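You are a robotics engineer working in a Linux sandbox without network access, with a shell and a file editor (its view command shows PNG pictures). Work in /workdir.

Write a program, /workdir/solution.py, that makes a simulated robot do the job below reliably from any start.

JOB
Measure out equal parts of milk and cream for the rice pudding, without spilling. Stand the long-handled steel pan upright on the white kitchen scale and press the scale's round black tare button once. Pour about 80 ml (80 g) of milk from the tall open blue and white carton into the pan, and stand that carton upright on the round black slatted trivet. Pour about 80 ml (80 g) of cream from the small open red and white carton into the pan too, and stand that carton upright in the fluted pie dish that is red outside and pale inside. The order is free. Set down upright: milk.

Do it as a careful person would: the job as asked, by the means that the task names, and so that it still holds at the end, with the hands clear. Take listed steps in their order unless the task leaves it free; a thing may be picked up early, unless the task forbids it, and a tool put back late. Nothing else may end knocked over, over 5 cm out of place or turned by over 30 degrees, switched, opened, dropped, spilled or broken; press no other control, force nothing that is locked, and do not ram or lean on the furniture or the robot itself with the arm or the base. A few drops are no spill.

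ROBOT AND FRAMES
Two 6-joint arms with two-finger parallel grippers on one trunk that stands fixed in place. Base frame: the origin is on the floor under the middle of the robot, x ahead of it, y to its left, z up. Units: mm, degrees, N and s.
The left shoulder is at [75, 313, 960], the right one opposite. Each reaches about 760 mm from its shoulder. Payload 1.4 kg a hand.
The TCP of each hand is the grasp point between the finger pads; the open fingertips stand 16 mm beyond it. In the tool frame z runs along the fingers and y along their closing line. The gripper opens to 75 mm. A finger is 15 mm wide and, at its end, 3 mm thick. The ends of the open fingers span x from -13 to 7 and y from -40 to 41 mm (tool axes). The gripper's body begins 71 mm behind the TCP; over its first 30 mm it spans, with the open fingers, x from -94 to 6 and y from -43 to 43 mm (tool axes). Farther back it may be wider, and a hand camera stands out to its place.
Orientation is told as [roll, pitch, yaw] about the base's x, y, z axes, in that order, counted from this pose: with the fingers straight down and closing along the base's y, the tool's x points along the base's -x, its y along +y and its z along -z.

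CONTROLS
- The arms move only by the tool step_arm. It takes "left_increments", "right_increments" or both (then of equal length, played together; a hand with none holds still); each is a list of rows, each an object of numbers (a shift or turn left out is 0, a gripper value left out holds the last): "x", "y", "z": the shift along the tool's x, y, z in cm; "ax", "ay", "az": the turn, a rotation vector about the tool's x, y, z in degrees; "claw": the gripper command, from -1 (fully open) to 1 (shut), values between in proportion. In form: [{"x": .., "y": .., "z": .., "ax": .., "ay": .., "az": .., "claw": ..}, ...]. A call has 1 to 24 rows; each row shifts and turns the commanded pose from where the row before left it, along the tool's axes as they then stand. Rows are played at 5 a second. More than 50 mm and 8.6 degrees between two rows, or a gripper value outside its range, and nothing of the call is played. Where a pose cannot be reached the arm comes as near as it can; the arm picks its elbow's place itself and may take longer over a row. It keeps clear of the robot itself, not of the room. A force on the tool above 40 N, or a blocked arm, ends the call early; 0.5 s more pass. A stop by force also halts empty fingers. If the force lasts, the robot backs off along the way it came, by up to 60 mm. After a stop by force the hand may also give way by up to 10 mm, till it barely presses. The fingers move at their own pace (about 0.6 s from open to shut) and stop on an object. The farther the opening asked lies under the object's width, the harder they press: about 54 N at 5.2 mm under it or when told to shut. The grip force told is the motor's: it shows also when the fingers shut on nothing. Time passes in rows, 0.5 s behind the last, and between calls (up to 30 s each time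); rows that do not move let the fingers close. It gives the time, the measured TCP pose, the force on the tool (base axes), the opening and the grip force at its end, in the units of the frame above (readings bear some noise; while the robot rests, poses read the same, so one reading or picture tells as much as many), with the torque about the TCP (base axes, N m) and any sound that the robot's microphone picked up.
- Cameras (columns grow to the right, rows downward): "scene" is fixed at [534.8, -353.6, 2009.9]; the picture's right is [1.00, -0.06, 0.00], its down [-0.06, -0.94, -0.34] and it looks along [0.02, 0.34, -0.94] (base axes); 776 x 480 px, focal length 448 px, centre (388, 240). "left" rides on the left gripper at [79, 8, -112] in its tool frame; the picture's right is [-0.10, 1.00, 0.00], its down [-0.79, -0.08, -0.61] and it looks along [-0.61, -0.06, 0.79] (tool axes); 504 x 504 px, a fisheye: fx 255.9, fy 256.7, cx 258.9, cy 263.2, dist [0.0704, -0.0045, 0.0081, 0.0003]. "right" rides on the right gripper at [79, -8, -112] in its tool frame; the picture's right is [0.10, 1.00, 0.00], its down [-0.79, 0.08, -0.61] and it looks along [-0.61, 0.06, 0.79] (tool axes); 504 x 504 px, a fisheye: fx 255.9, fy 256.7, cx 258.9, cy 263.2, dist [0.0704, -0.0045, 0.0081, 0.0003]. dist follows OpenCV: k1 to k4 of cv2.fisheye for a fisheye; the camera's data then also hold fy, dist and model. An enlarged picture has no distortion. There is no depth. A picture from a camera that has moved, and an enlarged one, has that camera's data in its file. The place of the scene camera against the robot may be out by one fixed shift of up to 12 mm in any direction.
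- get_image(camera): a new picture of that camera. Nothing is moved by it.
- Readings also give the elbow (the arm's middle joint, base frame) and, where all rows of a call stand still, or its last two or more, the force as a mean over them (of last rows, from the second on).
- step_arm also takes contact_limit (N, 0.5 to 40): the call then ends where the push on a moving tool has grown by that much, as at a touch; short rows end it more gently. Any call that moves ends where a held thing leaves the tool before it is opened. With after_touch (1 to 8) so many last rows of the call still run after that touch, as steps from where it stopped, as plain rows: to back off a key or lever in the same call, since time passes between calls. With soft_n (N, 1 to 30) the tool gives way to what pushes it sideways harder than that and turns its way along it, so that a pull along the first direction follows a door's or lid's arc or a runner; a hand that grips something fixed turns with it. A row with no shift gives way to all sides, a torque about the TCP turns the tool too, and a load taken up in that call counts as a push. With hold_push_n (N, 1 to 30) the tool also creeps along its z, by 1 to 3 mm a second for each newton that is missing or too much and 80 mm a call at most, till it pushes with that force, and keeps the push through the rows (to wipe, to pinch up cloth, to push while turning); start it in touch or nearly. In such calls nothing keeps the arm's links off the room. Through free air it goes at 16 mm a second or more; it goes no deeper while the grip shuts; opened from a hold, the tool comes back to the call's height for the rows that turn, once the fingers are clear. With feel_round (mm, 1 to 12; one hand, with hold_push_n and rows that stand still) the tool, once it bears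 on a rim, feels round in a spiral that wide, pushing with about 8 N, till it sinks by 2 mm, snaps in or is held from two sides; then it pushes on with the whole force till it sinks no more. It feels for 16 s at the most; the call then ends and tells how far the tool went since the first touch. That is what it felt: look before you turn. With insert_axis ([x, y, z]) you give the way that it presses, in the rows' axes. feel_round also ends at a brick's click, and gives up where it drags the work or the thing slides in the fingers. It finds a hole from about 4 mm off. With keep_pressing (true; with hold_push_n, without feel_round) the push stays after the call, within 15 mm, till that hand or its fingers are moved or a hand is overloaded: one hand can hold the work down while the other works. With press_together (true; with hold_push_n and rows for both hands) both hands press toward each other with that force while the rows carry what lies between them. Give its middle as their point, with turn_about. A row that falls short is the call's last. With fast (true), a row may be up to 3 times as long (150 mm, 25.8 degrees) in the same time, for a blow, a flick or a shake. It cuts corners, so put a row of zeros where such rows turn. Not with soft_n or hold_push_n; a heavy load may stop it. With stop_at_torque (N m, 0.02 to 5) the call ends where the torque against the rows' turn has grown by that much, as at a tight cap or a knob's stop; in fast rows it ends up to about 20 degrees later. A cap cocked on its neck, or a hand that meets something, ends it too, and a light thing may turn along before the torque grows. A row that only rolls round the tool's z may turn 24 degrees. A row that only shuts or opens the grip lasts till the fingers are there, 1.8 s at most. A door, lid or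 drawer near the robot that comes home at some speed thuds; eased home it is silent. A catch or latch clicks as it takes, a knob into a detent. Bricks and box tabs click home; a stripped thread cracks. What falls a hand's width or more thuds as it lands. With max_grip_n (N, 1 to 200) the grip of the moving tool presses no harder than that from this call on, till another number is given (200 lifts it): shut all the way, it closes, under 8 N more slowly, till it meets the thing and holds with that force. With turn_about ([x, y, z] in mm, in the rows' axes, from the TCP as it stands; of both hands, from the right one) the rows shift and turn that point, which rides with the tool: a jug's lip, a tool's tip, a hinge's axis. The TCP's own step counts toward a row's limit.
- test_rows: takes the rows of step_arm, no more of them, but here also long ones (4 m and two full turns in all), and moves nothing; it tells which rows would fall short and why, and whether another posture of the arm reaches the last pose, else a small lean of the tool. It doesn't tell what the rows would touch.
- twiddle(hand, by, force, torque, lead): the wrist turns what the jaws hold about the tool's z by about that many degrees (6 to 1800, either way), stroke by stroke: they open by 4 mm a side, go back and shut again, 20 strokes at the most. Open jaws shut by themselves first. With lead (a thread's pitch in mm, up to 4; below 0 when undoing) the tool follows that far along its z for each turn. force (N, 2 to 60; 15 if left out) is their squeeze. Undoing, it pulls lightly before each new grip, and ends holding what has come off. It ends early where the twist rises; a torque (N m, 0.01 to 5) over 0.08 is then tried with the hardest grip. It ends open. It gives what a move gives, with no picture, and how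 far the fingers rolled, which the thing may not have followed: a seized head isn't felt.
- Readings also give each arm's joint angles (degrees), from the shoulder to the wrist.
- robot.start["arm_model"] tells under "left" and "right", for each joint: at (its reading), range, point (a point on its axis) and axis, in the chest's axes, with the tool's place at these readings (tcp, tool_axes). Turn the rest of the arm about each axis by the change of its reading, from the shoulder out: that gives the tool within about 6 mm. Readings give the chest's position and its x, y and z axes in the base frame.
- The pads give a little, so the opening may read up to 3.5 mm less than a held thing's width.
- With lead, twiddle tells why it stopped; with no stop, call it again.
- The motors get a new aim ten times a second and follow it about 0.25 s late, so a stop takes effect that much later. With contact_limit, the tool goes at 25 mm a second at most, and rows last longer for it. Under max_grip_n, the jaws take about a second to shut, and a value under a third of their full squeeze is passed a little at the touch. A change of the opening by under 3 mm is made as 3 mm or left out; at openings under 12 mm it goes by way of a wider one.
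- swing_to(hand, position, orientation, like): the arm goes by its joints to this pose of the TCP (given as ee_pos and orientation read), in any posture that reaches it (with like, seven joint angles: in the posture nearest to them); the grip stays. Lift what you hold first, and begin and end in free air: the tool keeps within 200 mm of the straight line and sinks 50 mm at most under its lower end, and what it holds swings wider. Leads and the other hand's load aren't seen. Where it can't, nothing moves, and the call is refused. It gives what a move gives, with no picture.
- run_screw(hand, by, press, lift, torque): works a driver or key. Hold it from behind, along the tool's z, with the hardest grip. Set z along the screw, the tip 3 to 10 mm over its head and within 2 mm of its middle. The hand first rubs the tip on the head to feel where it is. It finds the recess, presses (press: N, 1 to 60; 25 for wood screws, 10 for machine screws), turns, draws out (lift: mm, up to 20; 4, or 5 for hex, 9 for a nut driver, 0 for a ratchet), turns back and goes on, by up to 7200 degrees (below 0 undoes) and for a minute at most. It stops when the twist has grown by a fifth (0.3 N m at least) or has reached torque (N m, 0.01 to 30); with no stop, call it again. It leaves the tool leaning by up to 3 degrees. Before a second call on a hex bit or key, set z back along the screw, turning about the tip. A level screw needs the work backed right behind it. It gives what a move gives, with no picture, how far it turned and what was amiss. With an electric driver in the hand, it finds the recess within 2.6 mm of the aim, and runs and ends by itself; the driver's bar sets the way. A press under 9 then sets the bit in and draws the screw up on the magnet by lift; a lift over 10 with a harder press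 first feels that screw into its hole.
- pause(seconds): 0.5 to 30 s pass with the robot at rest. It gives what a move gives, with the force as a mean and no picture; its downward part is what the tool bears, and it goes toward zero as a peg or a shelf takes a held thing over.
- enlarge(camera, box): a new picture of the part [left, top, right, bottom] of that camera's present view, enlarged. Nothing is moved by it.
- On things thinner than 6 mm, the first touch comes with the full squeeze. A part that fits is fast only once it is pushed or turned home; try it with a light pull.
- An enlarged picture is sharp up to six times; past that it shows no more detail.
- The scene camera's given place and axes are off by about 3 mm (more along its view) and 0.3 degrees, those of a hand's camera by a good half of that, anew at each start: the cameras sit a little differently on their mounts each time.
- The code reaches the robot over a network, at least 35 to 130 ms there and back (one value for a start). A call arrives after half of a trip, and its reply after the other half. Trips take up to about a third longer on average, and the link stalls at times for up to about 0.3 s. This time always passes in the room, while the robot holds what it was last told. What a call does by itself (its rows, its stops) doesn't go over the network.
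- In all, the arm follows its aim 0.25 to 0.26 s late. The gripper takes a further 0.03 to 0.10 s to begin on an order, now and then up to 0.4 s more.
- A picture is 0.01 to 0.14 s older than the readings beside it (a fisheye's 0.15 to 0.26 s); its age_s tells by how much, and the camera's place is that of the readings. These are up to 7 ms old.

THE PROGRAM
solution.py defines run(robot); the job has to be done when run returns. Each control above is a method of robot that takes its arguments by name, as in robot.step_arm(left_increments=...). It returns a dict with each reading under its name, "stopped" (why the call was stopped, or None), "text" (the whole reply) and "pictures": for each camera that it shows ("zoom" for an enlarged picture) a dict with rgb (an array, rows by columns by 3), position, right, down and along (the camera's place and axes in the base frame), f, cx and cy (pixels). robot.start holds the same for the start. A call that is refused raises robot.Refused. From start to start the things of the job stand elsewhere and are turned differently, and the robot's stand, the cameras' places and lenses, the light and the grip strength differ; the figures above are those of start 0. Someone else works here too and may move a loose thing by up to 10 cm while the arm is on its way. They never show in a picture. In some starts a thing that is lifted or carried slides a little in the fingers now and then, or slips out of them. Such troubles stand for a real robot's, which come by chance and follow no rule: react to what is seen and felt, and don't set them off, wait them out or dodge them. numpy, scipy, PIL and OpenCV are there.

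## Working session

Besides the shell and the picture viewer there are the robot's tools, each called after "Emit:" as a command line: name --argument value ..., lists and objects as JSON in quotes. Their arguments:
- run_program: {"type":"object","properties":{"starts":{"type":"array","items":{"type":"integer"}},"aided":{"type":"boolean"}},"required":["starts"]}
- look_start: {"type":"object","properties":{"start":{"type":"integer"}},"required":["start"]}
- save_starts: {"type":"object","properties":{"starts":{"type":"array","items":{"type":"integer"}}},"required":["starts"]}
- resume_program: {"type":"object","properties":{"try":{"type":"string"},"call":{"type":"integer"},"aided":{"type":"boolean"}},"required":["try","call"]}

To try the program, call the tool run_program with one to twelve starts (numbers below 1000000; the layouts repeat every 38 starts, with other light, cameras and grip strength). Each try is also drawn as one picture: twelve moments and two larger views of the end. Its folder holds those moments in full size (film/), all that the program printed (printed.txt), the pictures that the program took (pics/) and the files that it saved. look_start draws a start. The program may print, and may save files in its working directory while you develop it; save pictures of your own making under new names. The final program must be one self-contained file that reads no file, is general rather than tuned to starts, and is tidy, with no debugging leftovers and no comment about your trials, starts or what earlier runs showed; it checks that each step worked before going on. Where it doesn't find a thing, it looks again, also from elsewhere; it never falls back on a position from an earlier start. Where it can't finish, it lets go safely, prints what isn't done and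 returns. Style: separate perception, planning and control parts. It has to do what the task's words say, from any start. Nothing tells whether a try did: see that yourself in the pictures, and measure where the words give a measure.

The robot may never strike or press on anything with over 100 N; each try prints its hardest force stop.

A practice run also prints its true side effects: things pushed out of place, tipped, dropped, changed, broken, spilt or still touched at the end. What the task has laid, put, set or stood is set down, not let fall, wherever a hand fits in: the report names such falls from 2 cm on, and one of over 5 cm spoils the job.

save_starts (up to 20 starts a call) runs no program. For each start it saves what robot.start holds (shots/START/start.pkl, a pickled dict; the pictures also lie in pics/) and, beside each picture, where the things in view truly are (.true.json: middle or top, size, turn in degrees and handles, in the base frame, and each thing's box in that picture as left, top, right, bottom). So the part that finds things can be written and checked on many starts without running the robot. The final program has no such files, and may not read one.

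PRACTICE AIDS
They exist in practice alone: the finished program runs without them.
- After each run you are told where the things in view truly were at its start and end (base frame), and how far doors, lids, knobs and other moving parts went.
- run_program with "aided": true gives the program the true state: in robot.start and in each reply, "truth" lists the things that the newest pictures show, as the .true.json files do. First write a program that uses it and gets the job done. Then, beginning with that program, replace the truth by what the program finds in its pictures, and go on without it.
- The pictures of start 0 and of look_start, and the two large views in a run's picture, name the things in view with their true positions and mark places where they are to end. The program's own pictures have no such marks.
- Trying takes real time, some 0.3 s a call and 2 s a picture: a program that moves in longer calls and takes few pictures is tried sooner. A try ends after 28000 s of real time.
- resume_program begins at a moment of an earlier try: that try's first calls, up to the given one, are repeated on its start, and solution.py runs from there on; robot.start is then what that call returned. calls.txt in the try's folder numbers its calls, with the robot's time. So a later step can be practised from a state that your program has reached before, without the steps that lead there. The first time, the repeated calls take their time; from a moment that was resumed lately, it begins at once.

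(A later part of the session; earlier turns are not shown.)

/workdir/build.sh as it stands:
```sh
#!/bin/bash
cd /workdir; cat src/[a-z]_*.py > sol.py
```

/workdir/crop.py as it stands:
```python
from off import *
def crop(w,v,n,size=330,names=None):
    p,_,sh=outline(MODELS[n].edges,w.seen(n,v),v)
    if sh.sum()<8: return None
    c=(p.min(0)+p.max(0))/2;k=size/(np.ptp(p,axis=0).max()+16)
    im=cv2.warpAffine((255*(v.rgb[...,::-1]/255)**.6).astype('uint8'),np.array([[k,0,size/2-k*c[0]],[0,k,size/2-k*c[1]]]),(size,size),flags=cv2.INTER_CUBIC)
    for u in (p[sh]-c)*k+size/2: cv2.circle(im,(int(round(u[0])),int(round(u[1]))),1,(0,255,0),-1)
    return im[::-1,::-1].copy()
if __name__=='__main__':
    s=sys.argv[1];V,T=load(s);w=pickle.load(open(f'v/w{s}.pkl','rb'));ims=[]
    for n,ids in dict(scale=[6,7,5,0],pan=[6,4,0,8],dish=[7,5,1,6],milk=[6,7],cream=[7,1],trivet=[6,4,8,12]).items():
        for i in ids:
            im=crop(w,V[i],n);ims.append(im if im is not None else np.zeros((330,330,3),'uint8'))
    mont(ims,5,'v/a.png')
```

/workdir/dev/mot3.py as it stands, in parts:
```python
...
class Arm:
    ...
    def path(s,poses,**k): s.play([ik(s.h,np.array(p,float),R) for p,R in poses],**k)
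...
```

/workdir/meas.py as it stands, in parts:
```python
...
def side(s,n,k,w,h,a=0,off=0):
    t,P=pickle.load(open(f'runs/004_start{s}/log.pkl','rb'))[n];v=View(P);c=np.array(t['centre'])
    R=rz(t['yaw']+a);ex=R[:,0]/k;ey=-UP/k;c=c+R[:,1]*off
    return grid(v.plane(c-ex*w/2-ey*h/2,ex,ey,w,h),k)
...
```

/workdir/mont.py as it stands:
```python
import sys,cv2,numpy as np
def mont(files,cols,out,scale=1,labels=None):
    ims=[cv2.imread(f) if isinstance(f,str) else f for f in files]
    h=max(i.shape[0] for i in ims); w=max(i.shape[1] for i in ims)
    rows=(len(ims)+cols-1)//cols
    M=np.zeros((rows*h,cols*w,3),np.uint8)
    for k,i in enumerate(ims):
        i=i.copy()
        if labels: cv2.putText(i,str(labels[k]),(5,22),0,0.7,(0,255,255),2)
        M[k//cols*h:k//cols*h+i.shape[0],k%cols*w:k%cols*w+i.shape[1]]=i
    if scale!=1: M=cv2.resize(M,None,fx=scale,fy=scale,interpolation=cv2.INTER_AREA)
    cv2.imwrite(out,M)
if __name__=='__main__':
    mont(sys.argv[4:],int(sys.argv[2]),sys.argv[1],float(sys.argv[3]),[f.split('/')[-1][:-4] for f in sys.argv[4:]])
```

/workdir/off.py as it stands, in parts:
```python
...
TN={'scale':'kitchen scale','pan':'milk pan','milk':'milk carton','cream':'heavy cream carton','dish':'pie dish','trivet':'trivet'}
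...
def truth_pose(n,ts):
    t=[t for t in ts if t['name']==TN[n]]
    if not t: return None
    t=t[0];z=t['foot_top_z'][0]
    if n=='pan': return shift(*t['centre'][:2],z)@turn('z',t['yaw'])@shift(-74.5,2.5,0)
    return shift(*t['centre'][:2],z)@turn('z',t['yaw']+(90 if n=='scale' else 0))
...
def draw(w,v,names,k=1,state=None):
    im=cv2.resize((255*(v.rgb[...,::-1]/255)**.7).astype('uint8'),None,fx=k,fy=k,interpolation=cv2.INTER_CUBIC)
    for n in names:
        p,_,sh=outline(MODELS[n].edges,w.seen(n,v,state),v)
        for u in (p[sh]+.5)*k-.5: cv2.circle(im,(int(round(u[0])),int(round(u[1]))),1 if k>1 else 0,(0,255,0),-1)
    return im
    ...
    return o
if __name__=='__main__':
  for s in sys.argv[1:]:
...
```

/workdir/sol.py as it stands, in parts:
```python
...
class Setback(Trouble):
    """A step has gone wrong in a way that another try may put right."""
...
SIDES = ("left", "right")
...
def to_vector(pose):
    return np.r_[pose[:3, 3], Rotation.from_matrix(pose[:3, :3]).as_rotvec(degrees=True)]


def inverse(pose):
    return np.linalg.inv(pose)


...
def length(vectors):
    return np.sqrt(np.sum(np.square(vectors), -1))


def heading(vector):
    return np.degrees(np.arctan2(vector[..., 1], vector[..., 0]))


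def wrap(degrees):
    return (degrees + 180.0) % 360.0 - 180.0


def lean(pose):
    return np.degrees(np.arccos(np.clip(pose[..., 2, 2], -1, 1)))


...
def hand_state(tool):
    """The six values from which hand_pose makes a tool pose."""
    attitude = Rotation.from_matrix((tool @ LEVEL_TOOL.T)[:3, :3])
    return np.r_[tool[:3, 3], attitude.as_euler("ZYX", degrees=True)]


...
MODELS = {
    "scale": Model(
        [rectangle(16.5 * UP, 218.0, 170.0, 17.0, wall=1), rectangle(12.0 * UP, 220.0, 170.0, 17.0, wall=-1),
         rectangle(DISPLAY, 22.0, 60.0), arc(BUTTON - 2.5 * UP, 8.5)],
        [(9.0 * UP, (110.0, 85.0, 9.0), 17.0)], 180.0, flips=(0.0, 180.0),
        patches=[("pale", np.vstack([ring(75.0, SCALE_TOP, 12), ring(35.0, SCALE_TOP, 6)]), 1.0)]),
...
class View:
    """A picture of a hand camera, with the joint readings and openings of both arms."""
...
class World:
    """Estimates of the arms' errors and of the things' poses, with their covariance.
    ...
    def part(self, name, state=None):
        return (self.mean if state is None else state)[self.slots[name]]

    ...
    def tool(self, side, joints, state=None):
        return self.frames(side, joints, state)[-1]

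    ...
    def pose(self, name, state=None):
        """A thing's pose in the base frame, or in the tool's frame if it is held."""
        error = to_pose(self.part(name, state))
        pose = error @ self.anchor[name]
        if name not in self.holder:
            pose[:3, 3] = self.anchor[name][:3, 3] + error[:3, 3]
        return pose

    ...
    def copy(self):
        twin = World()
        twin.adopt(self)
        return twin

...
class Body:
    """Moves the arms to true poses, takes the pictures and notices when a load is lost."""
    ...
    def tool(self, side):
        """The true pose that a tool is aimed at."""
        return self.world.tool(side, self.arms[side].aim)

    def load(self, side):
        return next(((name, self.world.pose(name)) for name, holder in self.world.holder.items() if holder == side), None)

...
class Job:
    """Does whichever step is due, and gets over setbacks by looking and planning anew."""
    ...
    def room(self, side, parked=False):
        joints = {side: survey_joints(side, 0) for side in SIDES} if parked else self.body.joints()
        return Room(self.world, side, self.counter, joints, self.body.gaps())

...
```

```bash
cd /workdir; cat > dev/wrap.py <<'EOF'
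"""dev wrapper: logs to log.txt, pickles looks and job snapshots"""
import sys,os,time,pickle,traceback,copy
sys.path.insert(0,'/workdir')
import numpy as np,cv2
import importlib
sol=importlib.import_module(os.environ.get('SOL','sol'))
from sol import *
from off import truth_pose,TN
np.set_printoptions(precision=1,suppress=True,linewidth=220)
S=type('S',(),dict(n=0,t=0,truth=[],f=None,job=None,k=0,fits=[]))()
def log(*a):
    print('%3d %5.1f'%(S.n,S.t),*a,file=S.f,flush=True)
class Rob:
    def __init__(s,r): s.r=r;s.start=r.start;s.Refused=r.Refused
    def __getattr__(s,k):
        f=getattr(s.r,k)
        def g(**kw):
            rep=f(**kw);S.n+=1;S.t=rep.get('time',S.t)
            if rep.get('truth') and k=='get_image': S.truth=rep['truth']+S.truth[:40]
            if rep.get('stopped'): log('STOPPED',rep['stopped'],rep['text'][:400])
            t=rep.get('text','')
            for l in t.split('\n'):
                if 'sound' in l.lower() or 'heard' in l.lower(): log('SOUND',l[:200])
            S.last=rep
            return rep
        return g
def pack(v):
    d=dict(v.__dict__);d['_maps']={};d['rgb']=cv2.imencode('.png',v.rgb.astype('uint8'),[cv2.IMWRITE_PNG_COMPRESSION,1])[1];return d
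def unpack(d):
    v=sol.View.__new__(sol.View);v.__dict__.update(d);v.rgb=cv2.imdecode(d['rgb'],1).astype('float32');return v
def wstate(w): return dict(mean=w.mean.copy(),covariance=w.covariance.copy(),anchor=dict(w.anchor),holder=dict(w.holder))
def unworld(d):
    w=sol.World();w.__dict__.update(copy.deepcopy(d));return w
def hook(obj,name,before=None,after=None):
    f=getattr(obj,name)
    def g(*a,**k):
        if before: before(*a,**k)
        r=f(*a,**k)
        if after: after(r,*a,**k)
        return r
    setattr(obj,name,g)
def ps(P): return '[%.0f %.0f %.0f|%.0f l%.1f]'%(*P[:3,3],heading(P[:3,0]),lean(P))
def hs(P): return '(%.0f %.0f %.0f|%.0f %.0f %.0f)'%tuple(hand_state(P))
def install():
    os.makedirs('looks',exist_ok=True)
    J,B=sol.Job,sol.Body
    def views_after(r,b):
        S.views=r;S.vn=S.n
        pickle.dump(dict(w=wstate(b.world),v=[pack(v) for v in r],truth=S.truth,t=S.t),open('looks/%03d.pkl'%S.n,'wb'))
    hook(B,'views',after=views_after)
    def cu(r,b,*a):
        if r is not None: pickle.dump(dict(w=wstate(b.world),v=[pack(r)],t=S.t),open('looks/%03dz.pkl'%S.n,'wb'))
    hook(B,'close_up',after=cu)
    hook(sol,'align',after=lambda r,w,n,v,*a:S.fits.append((n,r[1],r[2])))
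    def fits():
        o='';last=None
        for n,c,s in S.fits:
            o+=(' %s %d:'%(n[:3],c) if n!=last else '/')+'%.0f'%(100*s);last=n
        S.fits=[];return o
    look=J.look
    def look2(j,*a,**k):
        w=j.world;S.fits=[];w0=w.copy();t0=time.process_time()
        try: return look(j,*a,**k)
        finally:
            o=''
            for n in w.anchor:
                if n not in w0.anchor: continue
                d=to_vector(inverse(w0.pose(n))@w.pose(n))
                if length(d[:3])>2 or length(d[3:] if MODELS[n].symmetry else d[3:5])>1.5: o+=' D%s%s'%(n[:3],d)
            for h in SIDES:
                q=j.body.arms[h].joints;d=w.tool(h,q)[:3,3]-w0.tool(h,q)[:3,3]
                if length(d)>1.5: o+=' D%s%s'%(h[0],d)
            for n,h in w.holder.items():
                P=w.tool(h,j.body.arms[h].joints)@w.pose(n);T=truth_pose(n,S.truth);t=[t for t in S.truth if t['name']==TN[n]]
                o+=' held'+ps(P)+' F%.1f gap%.1f'%(j.body.arms[h].force,j.body.arms[h].gap)+(' true tilt %s'%t[0].get('tilt') if t else '')
            log('  look',fits(),o,'cpu%.1f'%(time.process_time()-t0))
    J.look=look2
    def snap(j):
        d={k:v for k,v in j.__dict__.items() if k not in('world','body')}
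        pickle.dump(dict(job=d,w=wstate(j.world),arms=j.body.arms,mounts=j.body.mounts,lenses={h:pack(v) for h,v in j.body.lenses.items()}),open('looks/%03ds.pkl'%S.n,'wb'))
    hook(J,'step',before=snap)
    def surveyed(r,j):
        w=j.world;log('survey',fits())
        for h in SIDES: log(' ',h,w.part(h)[:9])
        log(' ',*[n+ps(w.pose(n))+(ps(truth_pose(n,S.truth)) if truth_pose(n,S.truth) is not None else '') for n in w.anchor])
    hook(J,'survey',after=surveyed)
    for n in('take','tare','find','park','let_go'): hook(J,n,before=lambda j,*a,n=n,**k:log(n.upper(),*[x for x in a if isinstance(x,str)]))
    hook(J,'find',after=lambda r,j,*a:log('  found',fits()))
    hook(J,'leave',before=lambda j,n,s,p:log('LEAVE',n,s,ps(p())))
    hook(J,'pour',before=lambda j,n,w,l,*a:log('POUR',n,w,l))
    hook(J,'weigh',after=lambda r,j,*a:log('  weigh',r) if not getattr(S,'dosing',0) else None)
    def pourlog(j,*a): S.dosing=0
    hook(sol,'route',after=lambda r,room,*a:log('  route',room.side,*['(%.0f %.0f %.0f|%.0f %.0f %.0f)'%tuple(x) for x in r]))
    hook(sol,'plan_grip',after=lambda r,*a:log('  grip %.1f'%r[0],r[1],hs(r[2]) if r[1] else ''))
    for n in('plan_pour','plan_stand','plan_spot'): pass
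    hook(B,'set_gap',after=lambda r,b,h,g,*a,**k:log('  gap',h,g,b.arms[h].gap) if g==0 else None)
    def trimmed(r,b,h,*a,**k):
        A=b.arms[h];log('  trim',h,'off',b.world.tool(h,A.joints)[:3,3]-b.tool(h)[:3,3],'bias',A.bias,'F%.1f'%A.force)
    hook(B,'trim',after=trimmed)
    def borne(r,b,h,*a,**k):
        A=b.arms[h];log('  bear',h,'off',b.world.tool(h,A.joints)[:3,3]-b.tool(h)[:3,3],'F%.1f'%A.force)
    hook(B,'bear',after=borne)
    hook(sol.Doser,'step',after=lambda r,d,t,*a:log('    tilt %.1f g %s rate %.1f step %.2f'%(t,d.grams,d.rate,r)))
    oi=sol.Setback.__init__
    def init(s,*a): log('!!!',type(s).__name__,*a);Exception.__init__(s,*a)
    sol.Setback.__init__=init
    hook(J,'__init__',after=lambda r,j,*a:setattr(S,'job',j))
def run(robot,resume=None):
    S.f=open('log.txt','w');install();t0=time.process_time()
    r=Rob(robot)
    if resume:
        d=pickle.load(open(resume,'rb'));S.n=int(resume.split('/')[-1][:3])
        def init(j,robot):
            j.world=unworld(d['w']);j.__dict__.update(d['job']);b=j.body=sol.Body.__new__(sol.Body)
            b.robot,b.world,b.time,b.arms,b.mounts=robot,j.world,0,d['arms'],d['mounts'];b.lenses={h:unpack(v) for h,v in d['lenses'].items()};S.job=j
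        sol.Job.__init__=init;sol.Job.survey=lambda j:None
    try: sol.run(r)
    except Exception:
        log(traceback.format_exc());print(traceback.format_exc()[-600:])
    log('END cpu %.0f'%(time.process_time()-t0),S.job.poured)
EOF
cat > devsol.py <<'EOF'
import sys; sys.path.insert(0,'/workdir/dev')
import wrap
def run(robot): wrap.run(robot)
EOF
./build.sh; cp devsol.py solution.py; python -c "import solution"
```

```text
(no output)
```

Emit:
run_program --starts '[13]' --aided true

```text
start 13: the program ran to its end; ended at 495 s after 495 calls; force stops 0; side effects: none; picture: runs/014_start13/film.png
truly, at the start (base frame, mm): milk pan middle [483.0, 325.0, 949.0], turned 90.0 degrees; kitchen scale pan top [588.0, -20.0, 918.0], turned -90.0 degrees; kitchen scale tare button middle [484.0, -75.0, 919.0], slid to -0.0 (shut 0.0, open 2.0); milk carton middle [625.0, 137.0, 1016.0], turned -66.0 degrees; trivet middle [615.0, 330.0, 909.0], turned -90.0 degrees; heavy cream carton middle [526.0, -268.0, 966.0], turned -119.0 degrees; pie dish middle [735.0, -296.0, 922.0], turned -95.0 degrees; lid middle [450.0, 750.0, 905.0], turned -90.0 degrees; dish cupboard drawer middle [596.0, -276.0, 779.0], slid to -0.0 (shut 0.0, open 465.0); salt shaker middle [666.0, 606.0, 935.0], turned -90.0 degrees; kitchen scale middle [570.0, -20.0, 909.0], turned -90.0 degrees; cinnamon sugar jar middle [694.0, 470.0, 981.0], turned -90.0 degrees; left pantry cupboard door middle [401.0, 648.0, 510.0], turned to 0.0 degrees (shut 0.0, open 108.0); slow cooker dial middle [703.0, 350.0, 943.0], turned to 0.0 degrees (shut 0.0, open 180.0); mixing bowl middle [711.0, 726.0, 974.0], turned -90.0 degrees; mesh strainer middle [670.0, 759.0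, 1018.0], turned -38.0 degrees
truly, at the end (base frame, mm): milk pan middle [665.0, -22.0, 967.0], turned 0.0 degrees; kitchen scale pan top [588.0, -20.0, 918.0], turned -90.0 degrees; kitchen scale tare button middle [484.0, -75.0, 919.0], slid to -0.0 (shut 0.0, open 2.0); milk carton middle [628.0, 331.0, 1034.0], turned -124.0 degrees; trivet middle [615.0, 330.0, 909.0], turned -90.0 degrees; heavy cream carton middle [697.0, -287.0, 973.0], turned 168.0 degrees; pie dish middle [735.0, -296.0, 922.0], turned -95.0 degrees
truly, parts that move: kitchen scale tare button slides from 0 (shut) to 2 (open) mm: -0 at the start, -0 to 2 on the way, -0 at the end; dish cupboard drawer slides from 0 (shut) to 465 (open) mm: -0 at the start, -0 to -0 on the way, -0 at the end; left pantry cupboard door turns from 0 (shut) to 108 (open) degrees: 0 at the start, 0 to 0 on the way, 0 at the end; slow cooker dial turns from 0 (shut) to 180 (open) degrees: 0 at the start, 0 to 0 on the way, 0 at the end
Done: 88 g of milk and 85 g of cream are in the pan.
```

View /workdir/runs/014_start13/film.png

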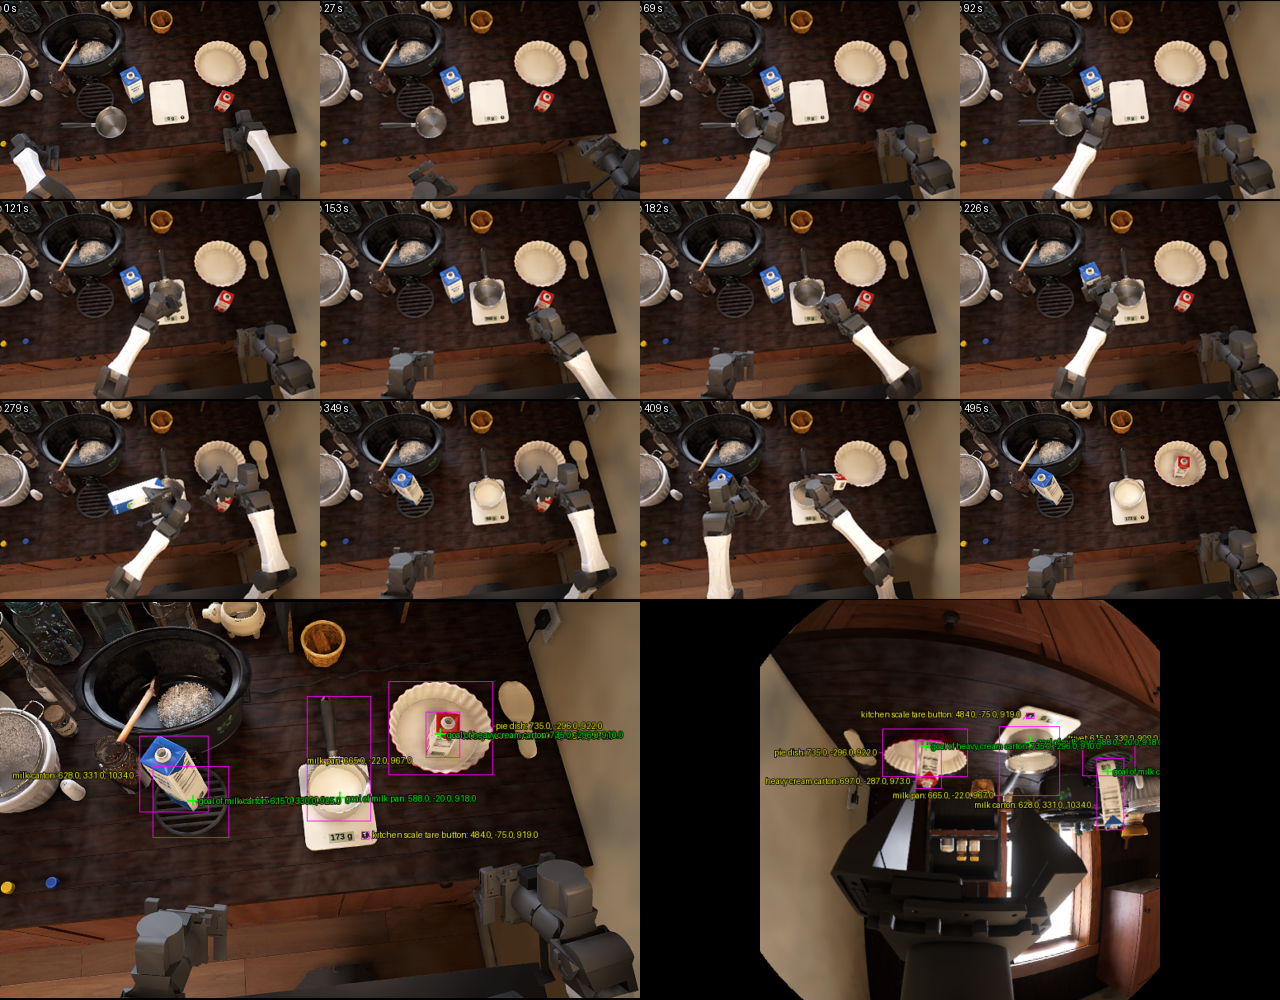

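```bash
cd /workdir; cut -c1-260 runs/014_start13/log.txt
```

```text
 30  36.1 survey  sca 1987:95/73/95/73 dis 1777:90 mil 1541:87/87 cre 796:90/90 pan 931:76 tri 1196:70
 30  36.1   left [-0.   0.7 -0.1  1.   0.6 -2.3 -1.9  3.7  5.2]
 30  36.1   right [ 0.   0.6 -0.3  0.8 -1.1  3.4 -3.5 -3.5  4.5]
 30  36.1   scale[566 -14 900|0 l0.1][570 -20 900|0 l0.0] dish[731 -289 900|-0 l0.1][735 -296 900|-95 l0.0] milk[622 144 900|23 l0.1][625 137 900|-66 l0.0] cream[523 -263 900|59 l0.0][526 -268 900|-119 l0.0] pan[477 257 900|88 l0.0][480 250 900|90 l0.0] trivet
 30  36.1 TAKE pan
 30  36.1   grip 2.7 left (-61 -16 61|-70 27 11)
 30  36.1 PARK right
 31  63.9   route left (297 265 1185|-9 50 3) (491 196 1043|18 27 11)
 35  68.7 !!! Setback the trivet has been moved
 35  68.7   look  sca 219:92 dis 151:100 mil 186:94 cre 72:96 pan 171:72 tri 91:60/100  Dtri[-63.9  50.5  -0.    0.    0.   -0. ] Dl[ 1.1  1.1 -1. ] cpu0.7
 35  68.7 TAKE pan
 35  68.7   grip 2.7 left (-57 -27 61|-60 27 11)
 35  68.7 PARK right
 35  68.7   route left (492 197 1042|18 27 11) (502 201 1043|28 27 11)
 39  72.7   look  sca 201:92 dis 112:100 mil 185:97 cre 72:94 pan 181:66 tri 24:62  cpu0.5
 42  77.2   trim left off [ 3.3 -1.7  3.9] bias [ 0.2 -1.1 -4.   4.   0.1  0.7] F0.0
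 45  78.2   look  sca 203:92 dis 112:100 mil 181:97 cre 72:94 pan 198:66 tri 33:70  Dtri[-2.2 -1.2 -0.  -0.   0.   0. ] cpu0.4
 48  81.7   trim left off [2.5 0.2 2.1] bias [ 0.2 -1.1 -3.7  4.   0.1  0.8] F0.0
 51  82.8   look  sca 203:90 dis 112:100 mil 181:97 cre 72:96 pan 201:68 tri 12:42  cpu0.5
 54  88.1   gap left 0.0 7.6
 55  89.5   bear left off [ 5.7 -0.6  2. ] F3.8
 59  94.6   trim left off [ 2.8 -1.9  0.9] bias [ 0.2 -1.1 -4.   4.   0.7  0.2] F2.7
 62  95.7   look  sca 206:92 dis 112:100 mil 185:98 cre 72:99 pan 134:39/40 tri 18:6  held[479 256 945|88 l0.9] F2.7 gap7.3 true tilt 4 cpu0.9
 62  95.7 PARK right
 62  95.7 LEAVE pan scale [584 -11 918|1 l0.1]
 62  95.7   route left (500 200 1006|28 27 11) (372 -105 1030|-14 27 11) (384 -113 1012|-28 27 11) (527 -38 1009|-59 27 11)
 66 101.2   look  sca 282:90 dis 225:100 mil 114:91 cre 113:95 pan 104:18/38 tri 24:29  held[435 112 954|67 l0.2] F2.7 gap7.3 true tilt 3 cpu0.9
 70 106.3   look  sca 70:90 dis 136:100 mil 64:73 cre 144:85 pan 99:13/21 tri 0:0  held[391 -43 967|46 l0.6] F2.7 gap7.3 true tilt 3 cpu0.8
 74 109.8   look  sca 60:98 dis 112:100 mil 51:86 cre 103:89 pan 132:26/33 tri 0:0  held[417 -58 944|32 l0.6] F2.7 gap7.3 true tilt 3 cpu0.9
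 78 115.2 !!! Setback the trivet has been moved
 78 115.2   look  sca 196:89 dis 118:98 mil 38:53/70 cre 144:90 pan 160:40/43 tri 178:40/73  Dmil[-3.8  1.9  0.  -0.1 -0.1  4.6] Dcre[-1.4  2.1  0.  -0.   0.   0.2] Dtri[ 70.  -48.7   0.    0.   -0.   -0. ] held[579 -7 941|1 l1.9] F2.7 gap7.3 true tilt 4 cpu1.
 78 115.2 PARK right
 78 115.2 LEAVE pan scale [584 -12 918|-0 l0.1]
 78 115.2   route left (527 -39 1008|-59 27 11) (527 -38 1009|-60 27 11)
 82 118.9   look  sca 195:89 dis 112:100 mil 44:80 cre 142:92 pan 159:42/43 tri 138:79  held[580 -9 943|1 l1.6] F2.7 gap7.3 true tilt 4 cpu0.9
 85 123.1   trim left off [ 1.2  0.6 -0.7] bias [ 0.2 -1.1 -3.4  3.6  0.4  0. ] F3.7
 88 124.2   look  sca 196:90 dis 112:100 mil 47:79 cre 141:93 pan 162:43/45 tri 127:83  held[585 -11 938|0 l0.2] F3.7 gap7.3 true tilt 2 cpu0.9
 91 129.8   bear left off [2.4 0.1 1.7] F-0.3
 97 136.3   look  sca 184:89 dis 166:100 mil 47:77 cre 144:90 pan 219:62 tri 153:71  Dpan[-2.4  1.2 -0.1 -0.  -0.  -1. ] cpu0.6
 97 136.3 TARE
 97 136.3 PARK left
 97 136.3   route left (529 -38 1040|-60 26 12) (298 266 1182|-9 50 3)
102 141.9   look  sca 251:94 dis 225:96 mil 217:96 cre 144:94 pan 224:71 tri 215:66  Dmil[ 2.4 -1.3  0.   0.   0.  -3.1] Dl[-0.2 -0.8  1.4] cpu0.7
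106 146.7   look  sca 251:92 dis 234:97 mil 193:93 cre 144:91 pan 223:74 tri 353:63  cpu0.6
108 151.2   gap right 0.0 0.0
108 151.2   route right (296 -254 1185|12 49 4) (475 -72 1006|30 48 0)
112 154.4   look  sca 251:94 dis 238:97 mil 212:91 cre 144:90 pan 156:78 tri 350:66  cpu0.6
116 158.4   look  sca 248:86 dis 152:96 mil 153:94 cre 51:90 pan 175:75 tri 320:62  cpu0.5
117 158.4   weigh 389
120 163.1   trim right off [-0.1 -1.6 -1.1] bias [ 0.  -1.  -0.8  1.3  0.2  0. ] F0.0
123 164.2   look  sca 248:90 dis 144:97 mil 148:91 cre 36:86 pan 144:75 tri 323:58/63  cpu0.9
126 168.4   trim right off [-1.  -0.  -1.3] bias [ 0.2 -1.1 -0.8  1.7  0.2 -0. ] F0.0
129 169.5   look  sca 245:82 dis 142:99 mil 137:90 cre 28:89 pan 129:75 tri 322:58/59  cpu0.8
131 172.9 SOUND heard: click
132 174.1   bear right off [1.1 0.5 0.4] F-2.5
133 175.0   bear right off [1.3 1.7 1.6] F0.0
138 182.6   look  sca 248:91 dis 163:91 mil 155:92 cre 70:89 pan 188:74 tri 323:62  cpu0.6
139 182.6   weigh 0
139 182.6 TAKE milk
139 182.6   grip 7.5 left (-4 0 130|0 6 0)
139 182.6 PARK right
139 182.6   route right (473 -73 1006|30 48 0) (296 -255 1185|11 49 4)
143 188.9   look  sca 251:97 dis 241:96 mil 211:91 cre 144:90 pan 164:79 tri 350:65  Dcre[-1.4 -1.5 -0.   0.   0.  -0.8] cpu0.6
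147 192.8   look  sca 251:98 dis 241:96 mil 217:88 cre 144:92 pan 215:76 tri 356:66  cpu0.6
148 195.5   route left (298 266 1184|-9 50 3) (525 103 1041|23 6 0)
152 199.7   look  sca 193:97 dis 178:99 mil 207:96 cre 72:99 pan 230:77 tri 356:64  cpu0.6
156 204.9   look  sca 147:97 dis 119:99 mil 173:83 cre 72:97 pan 209:61/60/39 tri 240:70  cpu1.2
159 210.1   trim left off [ 1.7 -2.6  7. ] bias [ 0.4 -1.8 -3.5  4.   0.2  0.5] F0.0
162 211.2   look  sca 143:98 dis 119:99 mil 153:86 cre 72:96 pan 199:59/59/39/37/39 tri 238:69  cpu1.4
165 215.6   trim left off [ 2.3 -0.3  4.5] bias [ 0.2 -1.8 -3.5  4.   0.2  0.8] F0.0
168 216.6   look  sca 144:99 dis 119:100 mil 153:79 cre 72:96 pan 199:63 tri 234:70  Dmil[-4.1 -0.2 -0.   0.  -0.  -0.4] cpu0.5
171 222.5   gap left 0.0 67.0
172 223.9   bear left off [ 2.9 -0.3 13.2] F2.0
176 228.9   trim left off [-0.4  1.8 -6.5] bias [ 0.2 -1.4 -4.   4.   0.4  0.7] F0.4
179 230.0   look  sca 129:97 dis 119:100 mil 87:75 cre 72:94 pan 157:74 tri 184:72  Dmil[-6.3  1.7  2.1  0.7  3.6  0.6] held[609 144 942|23 l4.2] F0.4 gap66.7 true tilt 4 cpu0.5
179 230.0 POUR milk [288.   75.6  66. ] 130.0
179 230.0   route right (296 -255 1185|11 49 4) (524 -155 1134|59 30 0)
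183 235.4   look  sca 116:95 dis 36:72 mil 99:60/65 cre 0:0 pan 160:70 tri 109:62  held[608 143 942|23 l5.0] F0.4 gap66.7 true tilt 4 cpu0.8
184 235.4   weigh 0
184 235.4   route left (614 139 1076|22 6 0) (536 124 1081|3 2 -1)
188 239.8   look  sca 114:96 dis 36:75 mil 113:49/61 cre 0:0 pan 205:74 tri 105:67  Dmil[ 6.3  0.9 14.8  1.  -2.6 -0.5] Dtri[-2.1  0.8 -0.   0.   0.  -0.1] held[546 125 956|3 l2.0] F0.4 gap66.7 true tilt 3 cpu0.9
191 247.1   trim left off [ 0.4  1.4 -1.5] bias [ 0.2 -1.5 -4.   4.   0.9 -0.1] F0.2
194 248.2   look  sca 152:93 dis 96:94 mil 131:57/78 cre 29:79 pan 209:71 tri 88:64  Ddis[-3.  -0.6  0.2  0.   0.  -0. ] Dmil[ -2.2   0.8 -23.8   0.7  -0.3   0.1] Dcre[-1.4  2.1 -0.1  0.  -0.  -0.1] held[511 211 963|9 l48.8] F0.2 gap66.7 true tilt 48 cpu1.0
196 250.2   weigh 0
196 250.2     tilt 48.0 g 0 rate 0.0 step 2.88
198 251.3   weigh 0
198 251.3     tilt 50.9 g 0 rate 0.0 step 2.72
200 252.2   weigh 0
200 252.2     tilt 53.6 g 0 rate 0.0 step 2.56
202 253.1   weigh 0
202 253.1     tilt 56.2 g 0 rate 0.0 step 2.40
204 254.0   weigh 0
204 254.0     tilt 58.6 g 0 rate 0.0 step 2.25
206 254.9   weigh 0
206 254.9     tilt 60.8 g 0 rate 0.0 step 2.10
208 255.8   weigh 0
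208 255.8     tilt 62.9 g 0 rate 0.0 step 1.96
210 256.7   weigh 0
210 256.7     tilt 64.9 g 0 rate 0.0 step 1.83
212 257.6   weigh 0
212 257.6     tilt 66.7 g 0 rate 0.0 step 1.70
214 258.5   weigh 0
214 258.5     tilt 68.4 g 0 rate 0.0 step 1.59
216 259.4   weigh 0
216 259.4     tilt 70.0 g 0 rate 0.0 step 1.47
218 260.3   weigh 0
218 260.3     tilt 71.5 g 0 rate 0.0 step 1.37
220 261.2   weigh 0
220 261.2     tilt 72.8 g 0 rate 0.0 step 1.30
222 262.1   weigh 0
222 262.1     tilt 74.1 g 0 rate 0.0 step 1.30
224 263.0   weigh 0
224 263.0     tilt 75.4 g 0 rate 0.0 step 1.30
226 263.8   weigh 0
226 263.8     tilt 76.7 g 0 rate 0.0 step 1.30
228 264.7   weigh 0
228 264.7     tilt 78.0 g 0 rate 0.0 step 1.30
230 265.6   weigh 0
230 265.6     tilt 79.3 g 0 rate 0.0 step 1.30
232 266.5   weigh 0
232 266.5     tilt 80.6 g 0 rate 0.0 step 1.30
234 267.5   weigh 0
234 267.5     tilt 81.9 g 0 rate 0.0 step 1.30
236 268.4   weigh 0
236 268.4     tilt 83.2 g 0 rate 0.0 step 1.30
238 269.4   weigh 0
238 269.4     tilt 84.5 g 0 rate 0.0 step 1.30
240 270.3   weigh 0
240 270.3     tilt 85.8 g 0 rate 0.0 step 1.30
242 271.1   weigh 0
242 271.1     tilt 87.1 g 0 rate 0.0 step 1.30
244 272.0   weigh 0
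244 272.0     tilt 88.4 g 0 rate 0.0 step 1.30
246 272.9   weigh 0
246 272.9     tilt 89.7 g 0 rate 0.0 step 1.30
248 273.8   weigh 0
248 273.8     tilt 91.0 g 0 rate 0.0 step 1.30
250 274.7   weigh 0
250 274.7     tilt 92.3 g 0 rate 0.0 step 1.30
252 275.6   weigh 0
252 275.6     tilt 93.6 g 0 rate 0.0 step 1.30
254 276.5   weigh 0
254 276.5     tilt 94.9 g 0 rate 0.0 step 1.30
256 277.4   weigh 0
256 277.4     tilt 96.2 g 0 rate 0.0 step 1.33
258 278.2   weigh 0
258 278.2     tilt 97.6 g 0 rate 0.0 step 1.62
260 279.1   weigh 2
260 279.1     tilt 99.2 g 2 rate 1.6 step 1.09
262 280.0   weigh 5
262 280.0     tilt 100.3 g 5 rate 2.8 step 1.05
264 280.9   weigh 11
264 280.9     tilt 101.3 g 11 rate 5.5 step 0.68
266 281.9   weigh 23
266 281.9     tilt 102.0 g 23 rate 10.1 step -0.17
268 282.8   weigh 34
268 282.8     tilt 101.8 g 34 rate 11.6 step -0.48
270 283.7   weigh 38
270 283.7     tilt 101.3 g 38 rate 6.6 step 0.48
272 284.6   weigh 41
272 284.6     tilt 101.8 g 41 rate 4.3 step 0.98
274 285.7   weigh 47
274 285.7     tilt 102.8 g 47 rate 5.1 step 0.94
276 286.6   weigh 52
276 286.6     tilt 103.7 g 52 rate 5.4 step 1.00
278 287.4   weigh 57
278 287.4     tilt 104.7 g 57 rate 6.0 step 0.89
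280 288.3   weigh 63
280 288.3     tilt 105.6 g 63 rate 6.5 step 0.20
282 289.2   weigh 68
282 289.2     tilt 105.8 g 68 rate 5.8 step -0.19
284 290.1   weigh 72
284 290.1     tilt 105.6 g 72 rate 4.9 step -0.39
286 291.0   weigh 74
286 291.0     tilt 105.2 g 74 rate 3.0 step -0.13
288 291.9   weigh 75
288 291.9     tilt 105.1 g 75 rate 1.7 step 0.21
290 292.8   weigh 76
290 292.8     tilt 105.3 g 76 rate 1.3 step 0.32
292 293.7   weigh 78
295 298.2   weigh 88
300 312.4   trim left off [ 0.9 -1.6  0.4] bias [ 0.4 -1.5 -4.   3.8  0.7  0.3] F0.2
303 313.4   look  sca 116:92 dis 36:81 mil 106:82 cre 0:0 pan 195:67 tri 81:70  Dmil[ 2.3  0.4 -3.1  0.2 -0.4 -0.1] Dtri[-1.8  1.4 -0.1  0.   0.  -0. ] held[545 122 951|3 l1.0] F0.2 gap66.7 true tilt 1 cpu0.5
303 313.4 LEAVE milk trivet [617 340 918|-33 l0.2]
303 313.4   route left (536 125 1091|3 4 -3) (613 345 1088|-33 5 -3)
307 319.8   look  sca 143:92 dis 42:83 mil 121:88 cre 0:0 pan 198:65 tri 172:66  Dmil[ 3.   0.3 -0.5 -0.1 -0.2 -0.7] Dl[-1.5 -0.8  1.3] held[620 337 950|-33 l0.2] F0.2 gap66.7 true tilt 1 cpu0.5
310 323.6   trim left off [-0.  -1.5 -2.5] bias [ 0.2 -1.5 -3.6  3.9 -0.1  0.3] F0.0
313 324.6   look  sca 146:95 dis 36:81 mil 121:84 cre 0:0 pan 199:69 tri 139:63  held[616 338 935|-34 l0.8] F0.0 gap66.7 true tilt 1 cpu0.4
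316 329.7   bear left off [4.1 1.3 7.3] F-0.3
322 337.1   look  sca 154:92 dis 48:88 mil 178:83 cre 9:100 pan 228:74 tri 183:60/64  Dmil[-1.7 -1.8  0.2  0.  -0.  -0.7] cpu0.6
322 337.1 TAKE cream
322 337.1   grip 7.2 right (-4 0 78|0 22 0)
322 337.1 PARK left
322 337.1   route left (545 389 1069|-32 4 -2) (294 265 1185|-9 50 3)
326 345.2   look  sca 244:94 dis 131:92 mil 209:89 cre 72:89 pan 230:69 tri 280:51/72  Dmil[ 1.4 -2.4  0.1  0.   0.  -1.1] Dtri[-3.7 -5.3 -0.2 -0.1 -0.2  0.1] Dl[-0.1  1.5 -1.1] cpu0.7
330 350.1   look  sca 242:94 dis 158:89 mil 185:91 cre 72:92 pan 213:66 tri 277:60/62  Dcre[ 1.9  1.1  0.  -0.  -0.   0.9] cpu0.7
330 350.1   route right (524 -154 1133|59 30 0) (472 -334 1040|61 19 -0) (476 -346 1015|61 22 -0)
334 354.9   look  sca 218:95 dis 227:94 mil 160:98 cre 128:84 pan 148:63 tri 213:70  Dr[-0.4 -0.2  1.5] cpu0.6
338 357.8   look  sca 218:96 dis 236:95 mil 150:95 cre 128:89 pan 157:76 tri 213:65  cpu0.6
341 362.5   trim right off [ 0.4 -1.4  2.5] bias [ 0.  -1.  -1.   1.9  0.2 -0.2] F0.0
344 363.6   look  sca 215:95 dis 222:92 mil 124:94 cre 128:86 pan 151:76 tri 201:65  cpu0.6
347 367.2   trim right off [-1.   0.1 -0.6] bias [ 0.  -0.8 -1.   1.8 -0.   0.1] F0.0
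350 368.2   look  sca 215:94 dis 222:93 mil 124:95 cre 128:88 pan 154:77 tri 198:65  cpu0.6
353 374.7   gap right 0.0 53.8
354 376.1   bear right off [ 1.4  1.5 -2.4] F1.8
358 381.3   trim right off [ 1.  -0.1 -0.1] bias [-0.1 -0.7 -0.9  2.1 -0.  -0.2] F2.2
361 382.4   look  sca 212:95 dis 201:91 mil 106:92 cre 94:71 pan 132:77 tri 183:66  held[524 -264 946|61 l0.6] F2.2 gap53.8 true tilt 1 cpu0.7
361 382.4 POUR cream [ 96.  -60.3  66. ] 116.0
361 382.4   route left (294 264 1186|-10 50 3) (514 182 1178|-59 30 0)
365 387.7   look  sca 212:96 dis 207:85 mil 22:55 cre 98:76 pan 152:72 tri 42:55/23  Dl[ 0.9 -0.1 -1.9] held[525 -263 947|62 l1.3] F2.2 gap53.8 true tilt 1 cpu0.8
366 387.7   weigh 88
366 387.7   route right (521 -267 1022|62 22 0) (596 -157 1039|36 23 0)
370 392.6   look  sca 155:96 dis 155:88 mil 75:80 cre 80:70 pan 185:76 tri 39:67  Dcre[-1.7  0.   0.3 -0.1  1.6  0.4] Dpan[ 0.8 -2.  -0.2  0.  -0.   0.2] held[598 -157 965|36 l1.4] F2.2 gap53.8 true tilt 1 cpu0.6
373 399.6   trim right off [ 0.3 -1.5 -0.6] bias [ 0.2  0.  -2.1  2.4  0.4  0.3] F1.6
376 400.7   look  sca 159:93 dis 152:91 mil 0:0 cre 84:74 pan 161:71 tri 68:50/60/40/13  Dpan[ 2.7 -1.2 -0.  -0.  -0.   0.9] Dr[ 0.3  1.8 -0.5] held[600 -154 1014|26 l48.3] F1.6 gap53.8 true tilt 48 cpu0.8
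378 402.6   weigh 88
378 402.6     tilt 48.0 g 0 rate 0.0 step 3.50
380 403.5   weigh 88
380 403.5     tilt 51.5 g 0 rate 0.0 step 3.36
382 404.4   weigh 88
382 404.4     tilt 54.9 g 0 rate 0.0 step 3.11
384 405.3   weigh 88
384 405.3     tilt 58.0 g 0 rate 0.0 step 2.87
386 406.1   weigh 88
386 406.1     tilt 60.8 g 0 rate 0.0 step 2.63
388 407.1   weigh 88
388 407.1     tilt 63.5 g 0 rate 0.0 step 2.41
390 407.9   weigh 88
390 407.9     tilt 65.9 g 0 rate 0.0 step 2.38
392 409.0   weigh 88
392 409.0     tilt 68.3 g 0 rate 0.0 step 2.38
394 409.9   weigh 88
394 409.9     tilt 70.6 g 0 rate 0.0 step 2.38
396 410.8   weigh 88
396 410.8     tilt 73.0 g 0 rate 0.0 step 2.38
398 411.7   weigh 88
398 411.7     tilt 75.4 g 0 rate 0.0 step 2.38
400 412.6   weigh 88
400 412.6     tilt 77.8 g 0 rate 0.0 step 2.38
402 413.4   weigh 88
402 413.4     tilt 80.2 g 0 rate 0.0 step 2.38
404 414.3   weigh 88
404 414.3     tilt 82.5 g 0 rate 0.0 step 2.38
406 415.2   weigh 88
406 415.2     tilt 84.9 g 0 rate 0.0 step 2.38
408 416.1   weigh 88
408 416.1     tilt 87.3 g 0 rate 0.0 step 2.38
410 417.0   weigh 83
411 417.0   weigh 85
411 417.0     tilt 89.7 g -3 rate -2.3 step 2.38
413 418.0   weigh 94
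413 418.0     tilt 92.0 g 6 rate 5.6 step 0.79
415 419.0   weigh 104
415 419.0     tilt 92.8 g 16 rate 8.7 step 0.21
417 419.9   weigh 112
417 419.9     tilt 93.0 g 24 rate 8.8 step 0.18
419 420.8   weigh 118
419 420.8     tilt 93.2 g 30 rate 7.3 step 0.46
421 421.6   weigh 122
421 421.6     tilt 93.7 g 34 rate 5.7 step 0.77
423 422.5   weigh 127
423 422.5     tilt 94.5 g 39 rate 5.6 step 0.79
425 423.4   weigh 132
425 423.4     tilt 95.2 g 44 rate 5.6 step 0.80
427 424.3   weigh 137
427 424.3     tilt 96.0 g 49 rate 5.6 step 0.80
429 425.3   weigh 144
429 425.3     tilt 96.8 g 56 rate 6.6 step 0.61
431 426.1   weigh 150
431 426.1     tilt 97.4 g 62 rate 7.2 step 0.02
433 427.0   weigh 155
433 427.0     tilt 97.5 g 67 rate 6.1 step -0.15
435 427.9   weigh 159
435 427.9     tilt 97.3 g 71 rate 4.9 step -0.24
437 428.8   weigh 161
437 428.8     tilt 97.1 g 73 rate 3.0 step -0.04
439 429.7   weigh 163
439 429.7     tilt 97.0 g 75 rate 2.5 step -0.00
441 430.6   weigh 165
444 434.6   weigh 173
449 448.3   trim right off [ 0.  -0.   4.3] bias [-0.  -1.3 -1.2  2.4 -0.3  0.1] F1.1
452 449.3   look  sca 156:96 dis 149:90 mil 75:81 cre 81:77 pan 185:81 tri 39:72  held[603 -159 969|35 l0.7] F1.1 gap53.5 true tilt 1 cpu0.4
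452 449.3 LEAVE cream dish [699 -283 911|-13 l0.2]
452 449.3   route right (598 -162 1038|36 22 1) (608 -155 1045|33 22 1) (658 -286 1058|0 22 1) (694 -283 1046|-12 22 1)
456 452.3   look  sca 159:92 dis 164:92 mil 75:83 cre 87:74 pan 183:77 tri 0:0  held[612 -152 978|32 l1.0] F1.1 gap53.5 true tilt 2 cpu0.4
460 456.9   look  sca 125:91 dis 211:85 mil 0:0 cre 84:87 pan 134:66 tri 0:0  Dcre[ 2.1  0.7 -0.5  0.1 -0.4 -0.3] held[663 -283 990|-0 l0.9] F1.1 gap53.5 true tilt 1 cpu0.4
465 461.1   look  sca 125:94 dis 182:88 mil 0:0 cre 88:81 pan 115:74 tri 0:0  held[703 -282 982|-13 l1.8] F1.1 gap53.5 true tilt 1 cpu0.4
468 465.8   trim right off [-1.   0.5 -2. ] bias [-0.  -1.2 -0.1  2.2 -0.1  0.1] F1.5
471 466.9   look  sca 125:90 dis 224:84 mil 0:0 cre 52:79 pan 115:82 tri 0:0  held[699 -281 928|-12 l0.1] F1.5 gap53.5 true tilt 1 cpu0.4
474 472.0   bear right off [-1.2  1.6 -1.7] F-0.3
480 479.4   look  sca 131:90 dis 221:93 mil 0:0 cre 82:79 pan 137:74 tri 0:0  Dcre[-3.   0.2  0.   0.   0.   2.7] cpu0.4
480 479.4 PARK left
480 479.4   route left (517 182 1175|-59 30 0) (298 265 1185|-8 50 3)
484 484.2   look  sca 131:92 dis 236:92 mil 90:97 cre 75:76 pan 122:84 tri 144:69  Dmil[-2.   3.5  0.   0.   0.  -0.7] Dtri[ 4.1 -0.8  0.  -0.   0.  -0. ] cpu0.5
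484 484.2 PARK right
484 484.2   route right (621 -266 1011|-11 24 0) (296 -254 1185|11 49 4)
488 488.4   look  sca 202:89 dis 239:95 mil 90:98 cre 89:72 pan 216:72 tri 141:69  Dcre[ 2.5 -2.3  0.   0.   0.  -3.4] cpu0.5
492 493.0   look  sca 254:92 dis 234:99 mil 206:92 cre 83:67 pan 210:78 tri 292:65  cpu0.6
495 494.8   look  sca 254:90 dis 234:98 mil 206:93 cre 83:69 pan 210:80 tri 292:64  cpu0.5
495 494.8 END cpu 75 {'milk': 88, 'cream': 85}
```

```bash
cd /workdir; ls -l --time-style=full-iso runs/014_start13 | cut -c30-; ls -l --time-style=full-iso runs/014_start13/looks | sed -n '2p;$p' | cut -c30-; ls -l --time-style=full-iso devsol.py | cut -c30-
cat > lk.py <<'EOF'
"""look at recorded looks"""
import sys;sys.path.insert(0,'/workdir/dev')
from wrap import *
from off import draw
from crop import crop
from mont import mont
import glob
def get(run,n):
    f=glob.glob(f'/workdir/runs/{run}/looks/{n}.pkl')[0];d=pickle.load(open(f,'rb'))
    return unworld(d['w']),[unpack(v) for v in d['v']],d.get('truth')
def looks(run): return sorted(f.split('/')[-1][:-4] for f in glob.glob(f'/workdir/runs/{run}/looks/???.pkl'))
if __name__=='__main__':
    run=sys.argv[1];ims=[]
    for a in sys.argv[2:]:
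        n,*rest=a.split(':');w,V,T=get(run,n)
        for v in V:
            if rest and rest[0] and v.side[0] not in rest[0]: continue
            if len(rest)>1:
                im=crop(w,v,rest[1],400)
                if im is None: continue
            else: im=draw(w,v,list(w.anchor))[::-1,::-1].copy()
            cv2.putText(im,n+v.side[0],(5,20),0,.6,(0,255,255),2);ims.append(im)
    mont(ims,min(len(ims),3),'v/a.png')
EOF
python lk.py 014_start13 035:l 062:l 066:l 074:l 082:l 082:r
```

```text
059 1970-01-01 00:00:00.000000000 +0000 calls.txt
096 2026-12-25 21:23:37.070709448 +0000 film
034 1970-01-01 00:00:00.000000000 +0000 film.png
755 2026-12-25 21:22:50.542707748 +0000 log.txt
096 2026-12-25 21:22:50.058707730 +0000 looks
480 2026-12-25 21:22:50.005224009 +0000 pics
 53 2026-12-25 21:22:50.542707748 +0000 printed.txt
 90 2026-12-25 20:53:08.596070179 +0000 solution.py
59 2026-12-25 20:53:28.007462542 +0000 006.pkl
37 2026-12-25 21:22:50.061425205 +0000 495.pkl
026-12-25 20:52:14.823880114 +0000 devsol.py
```

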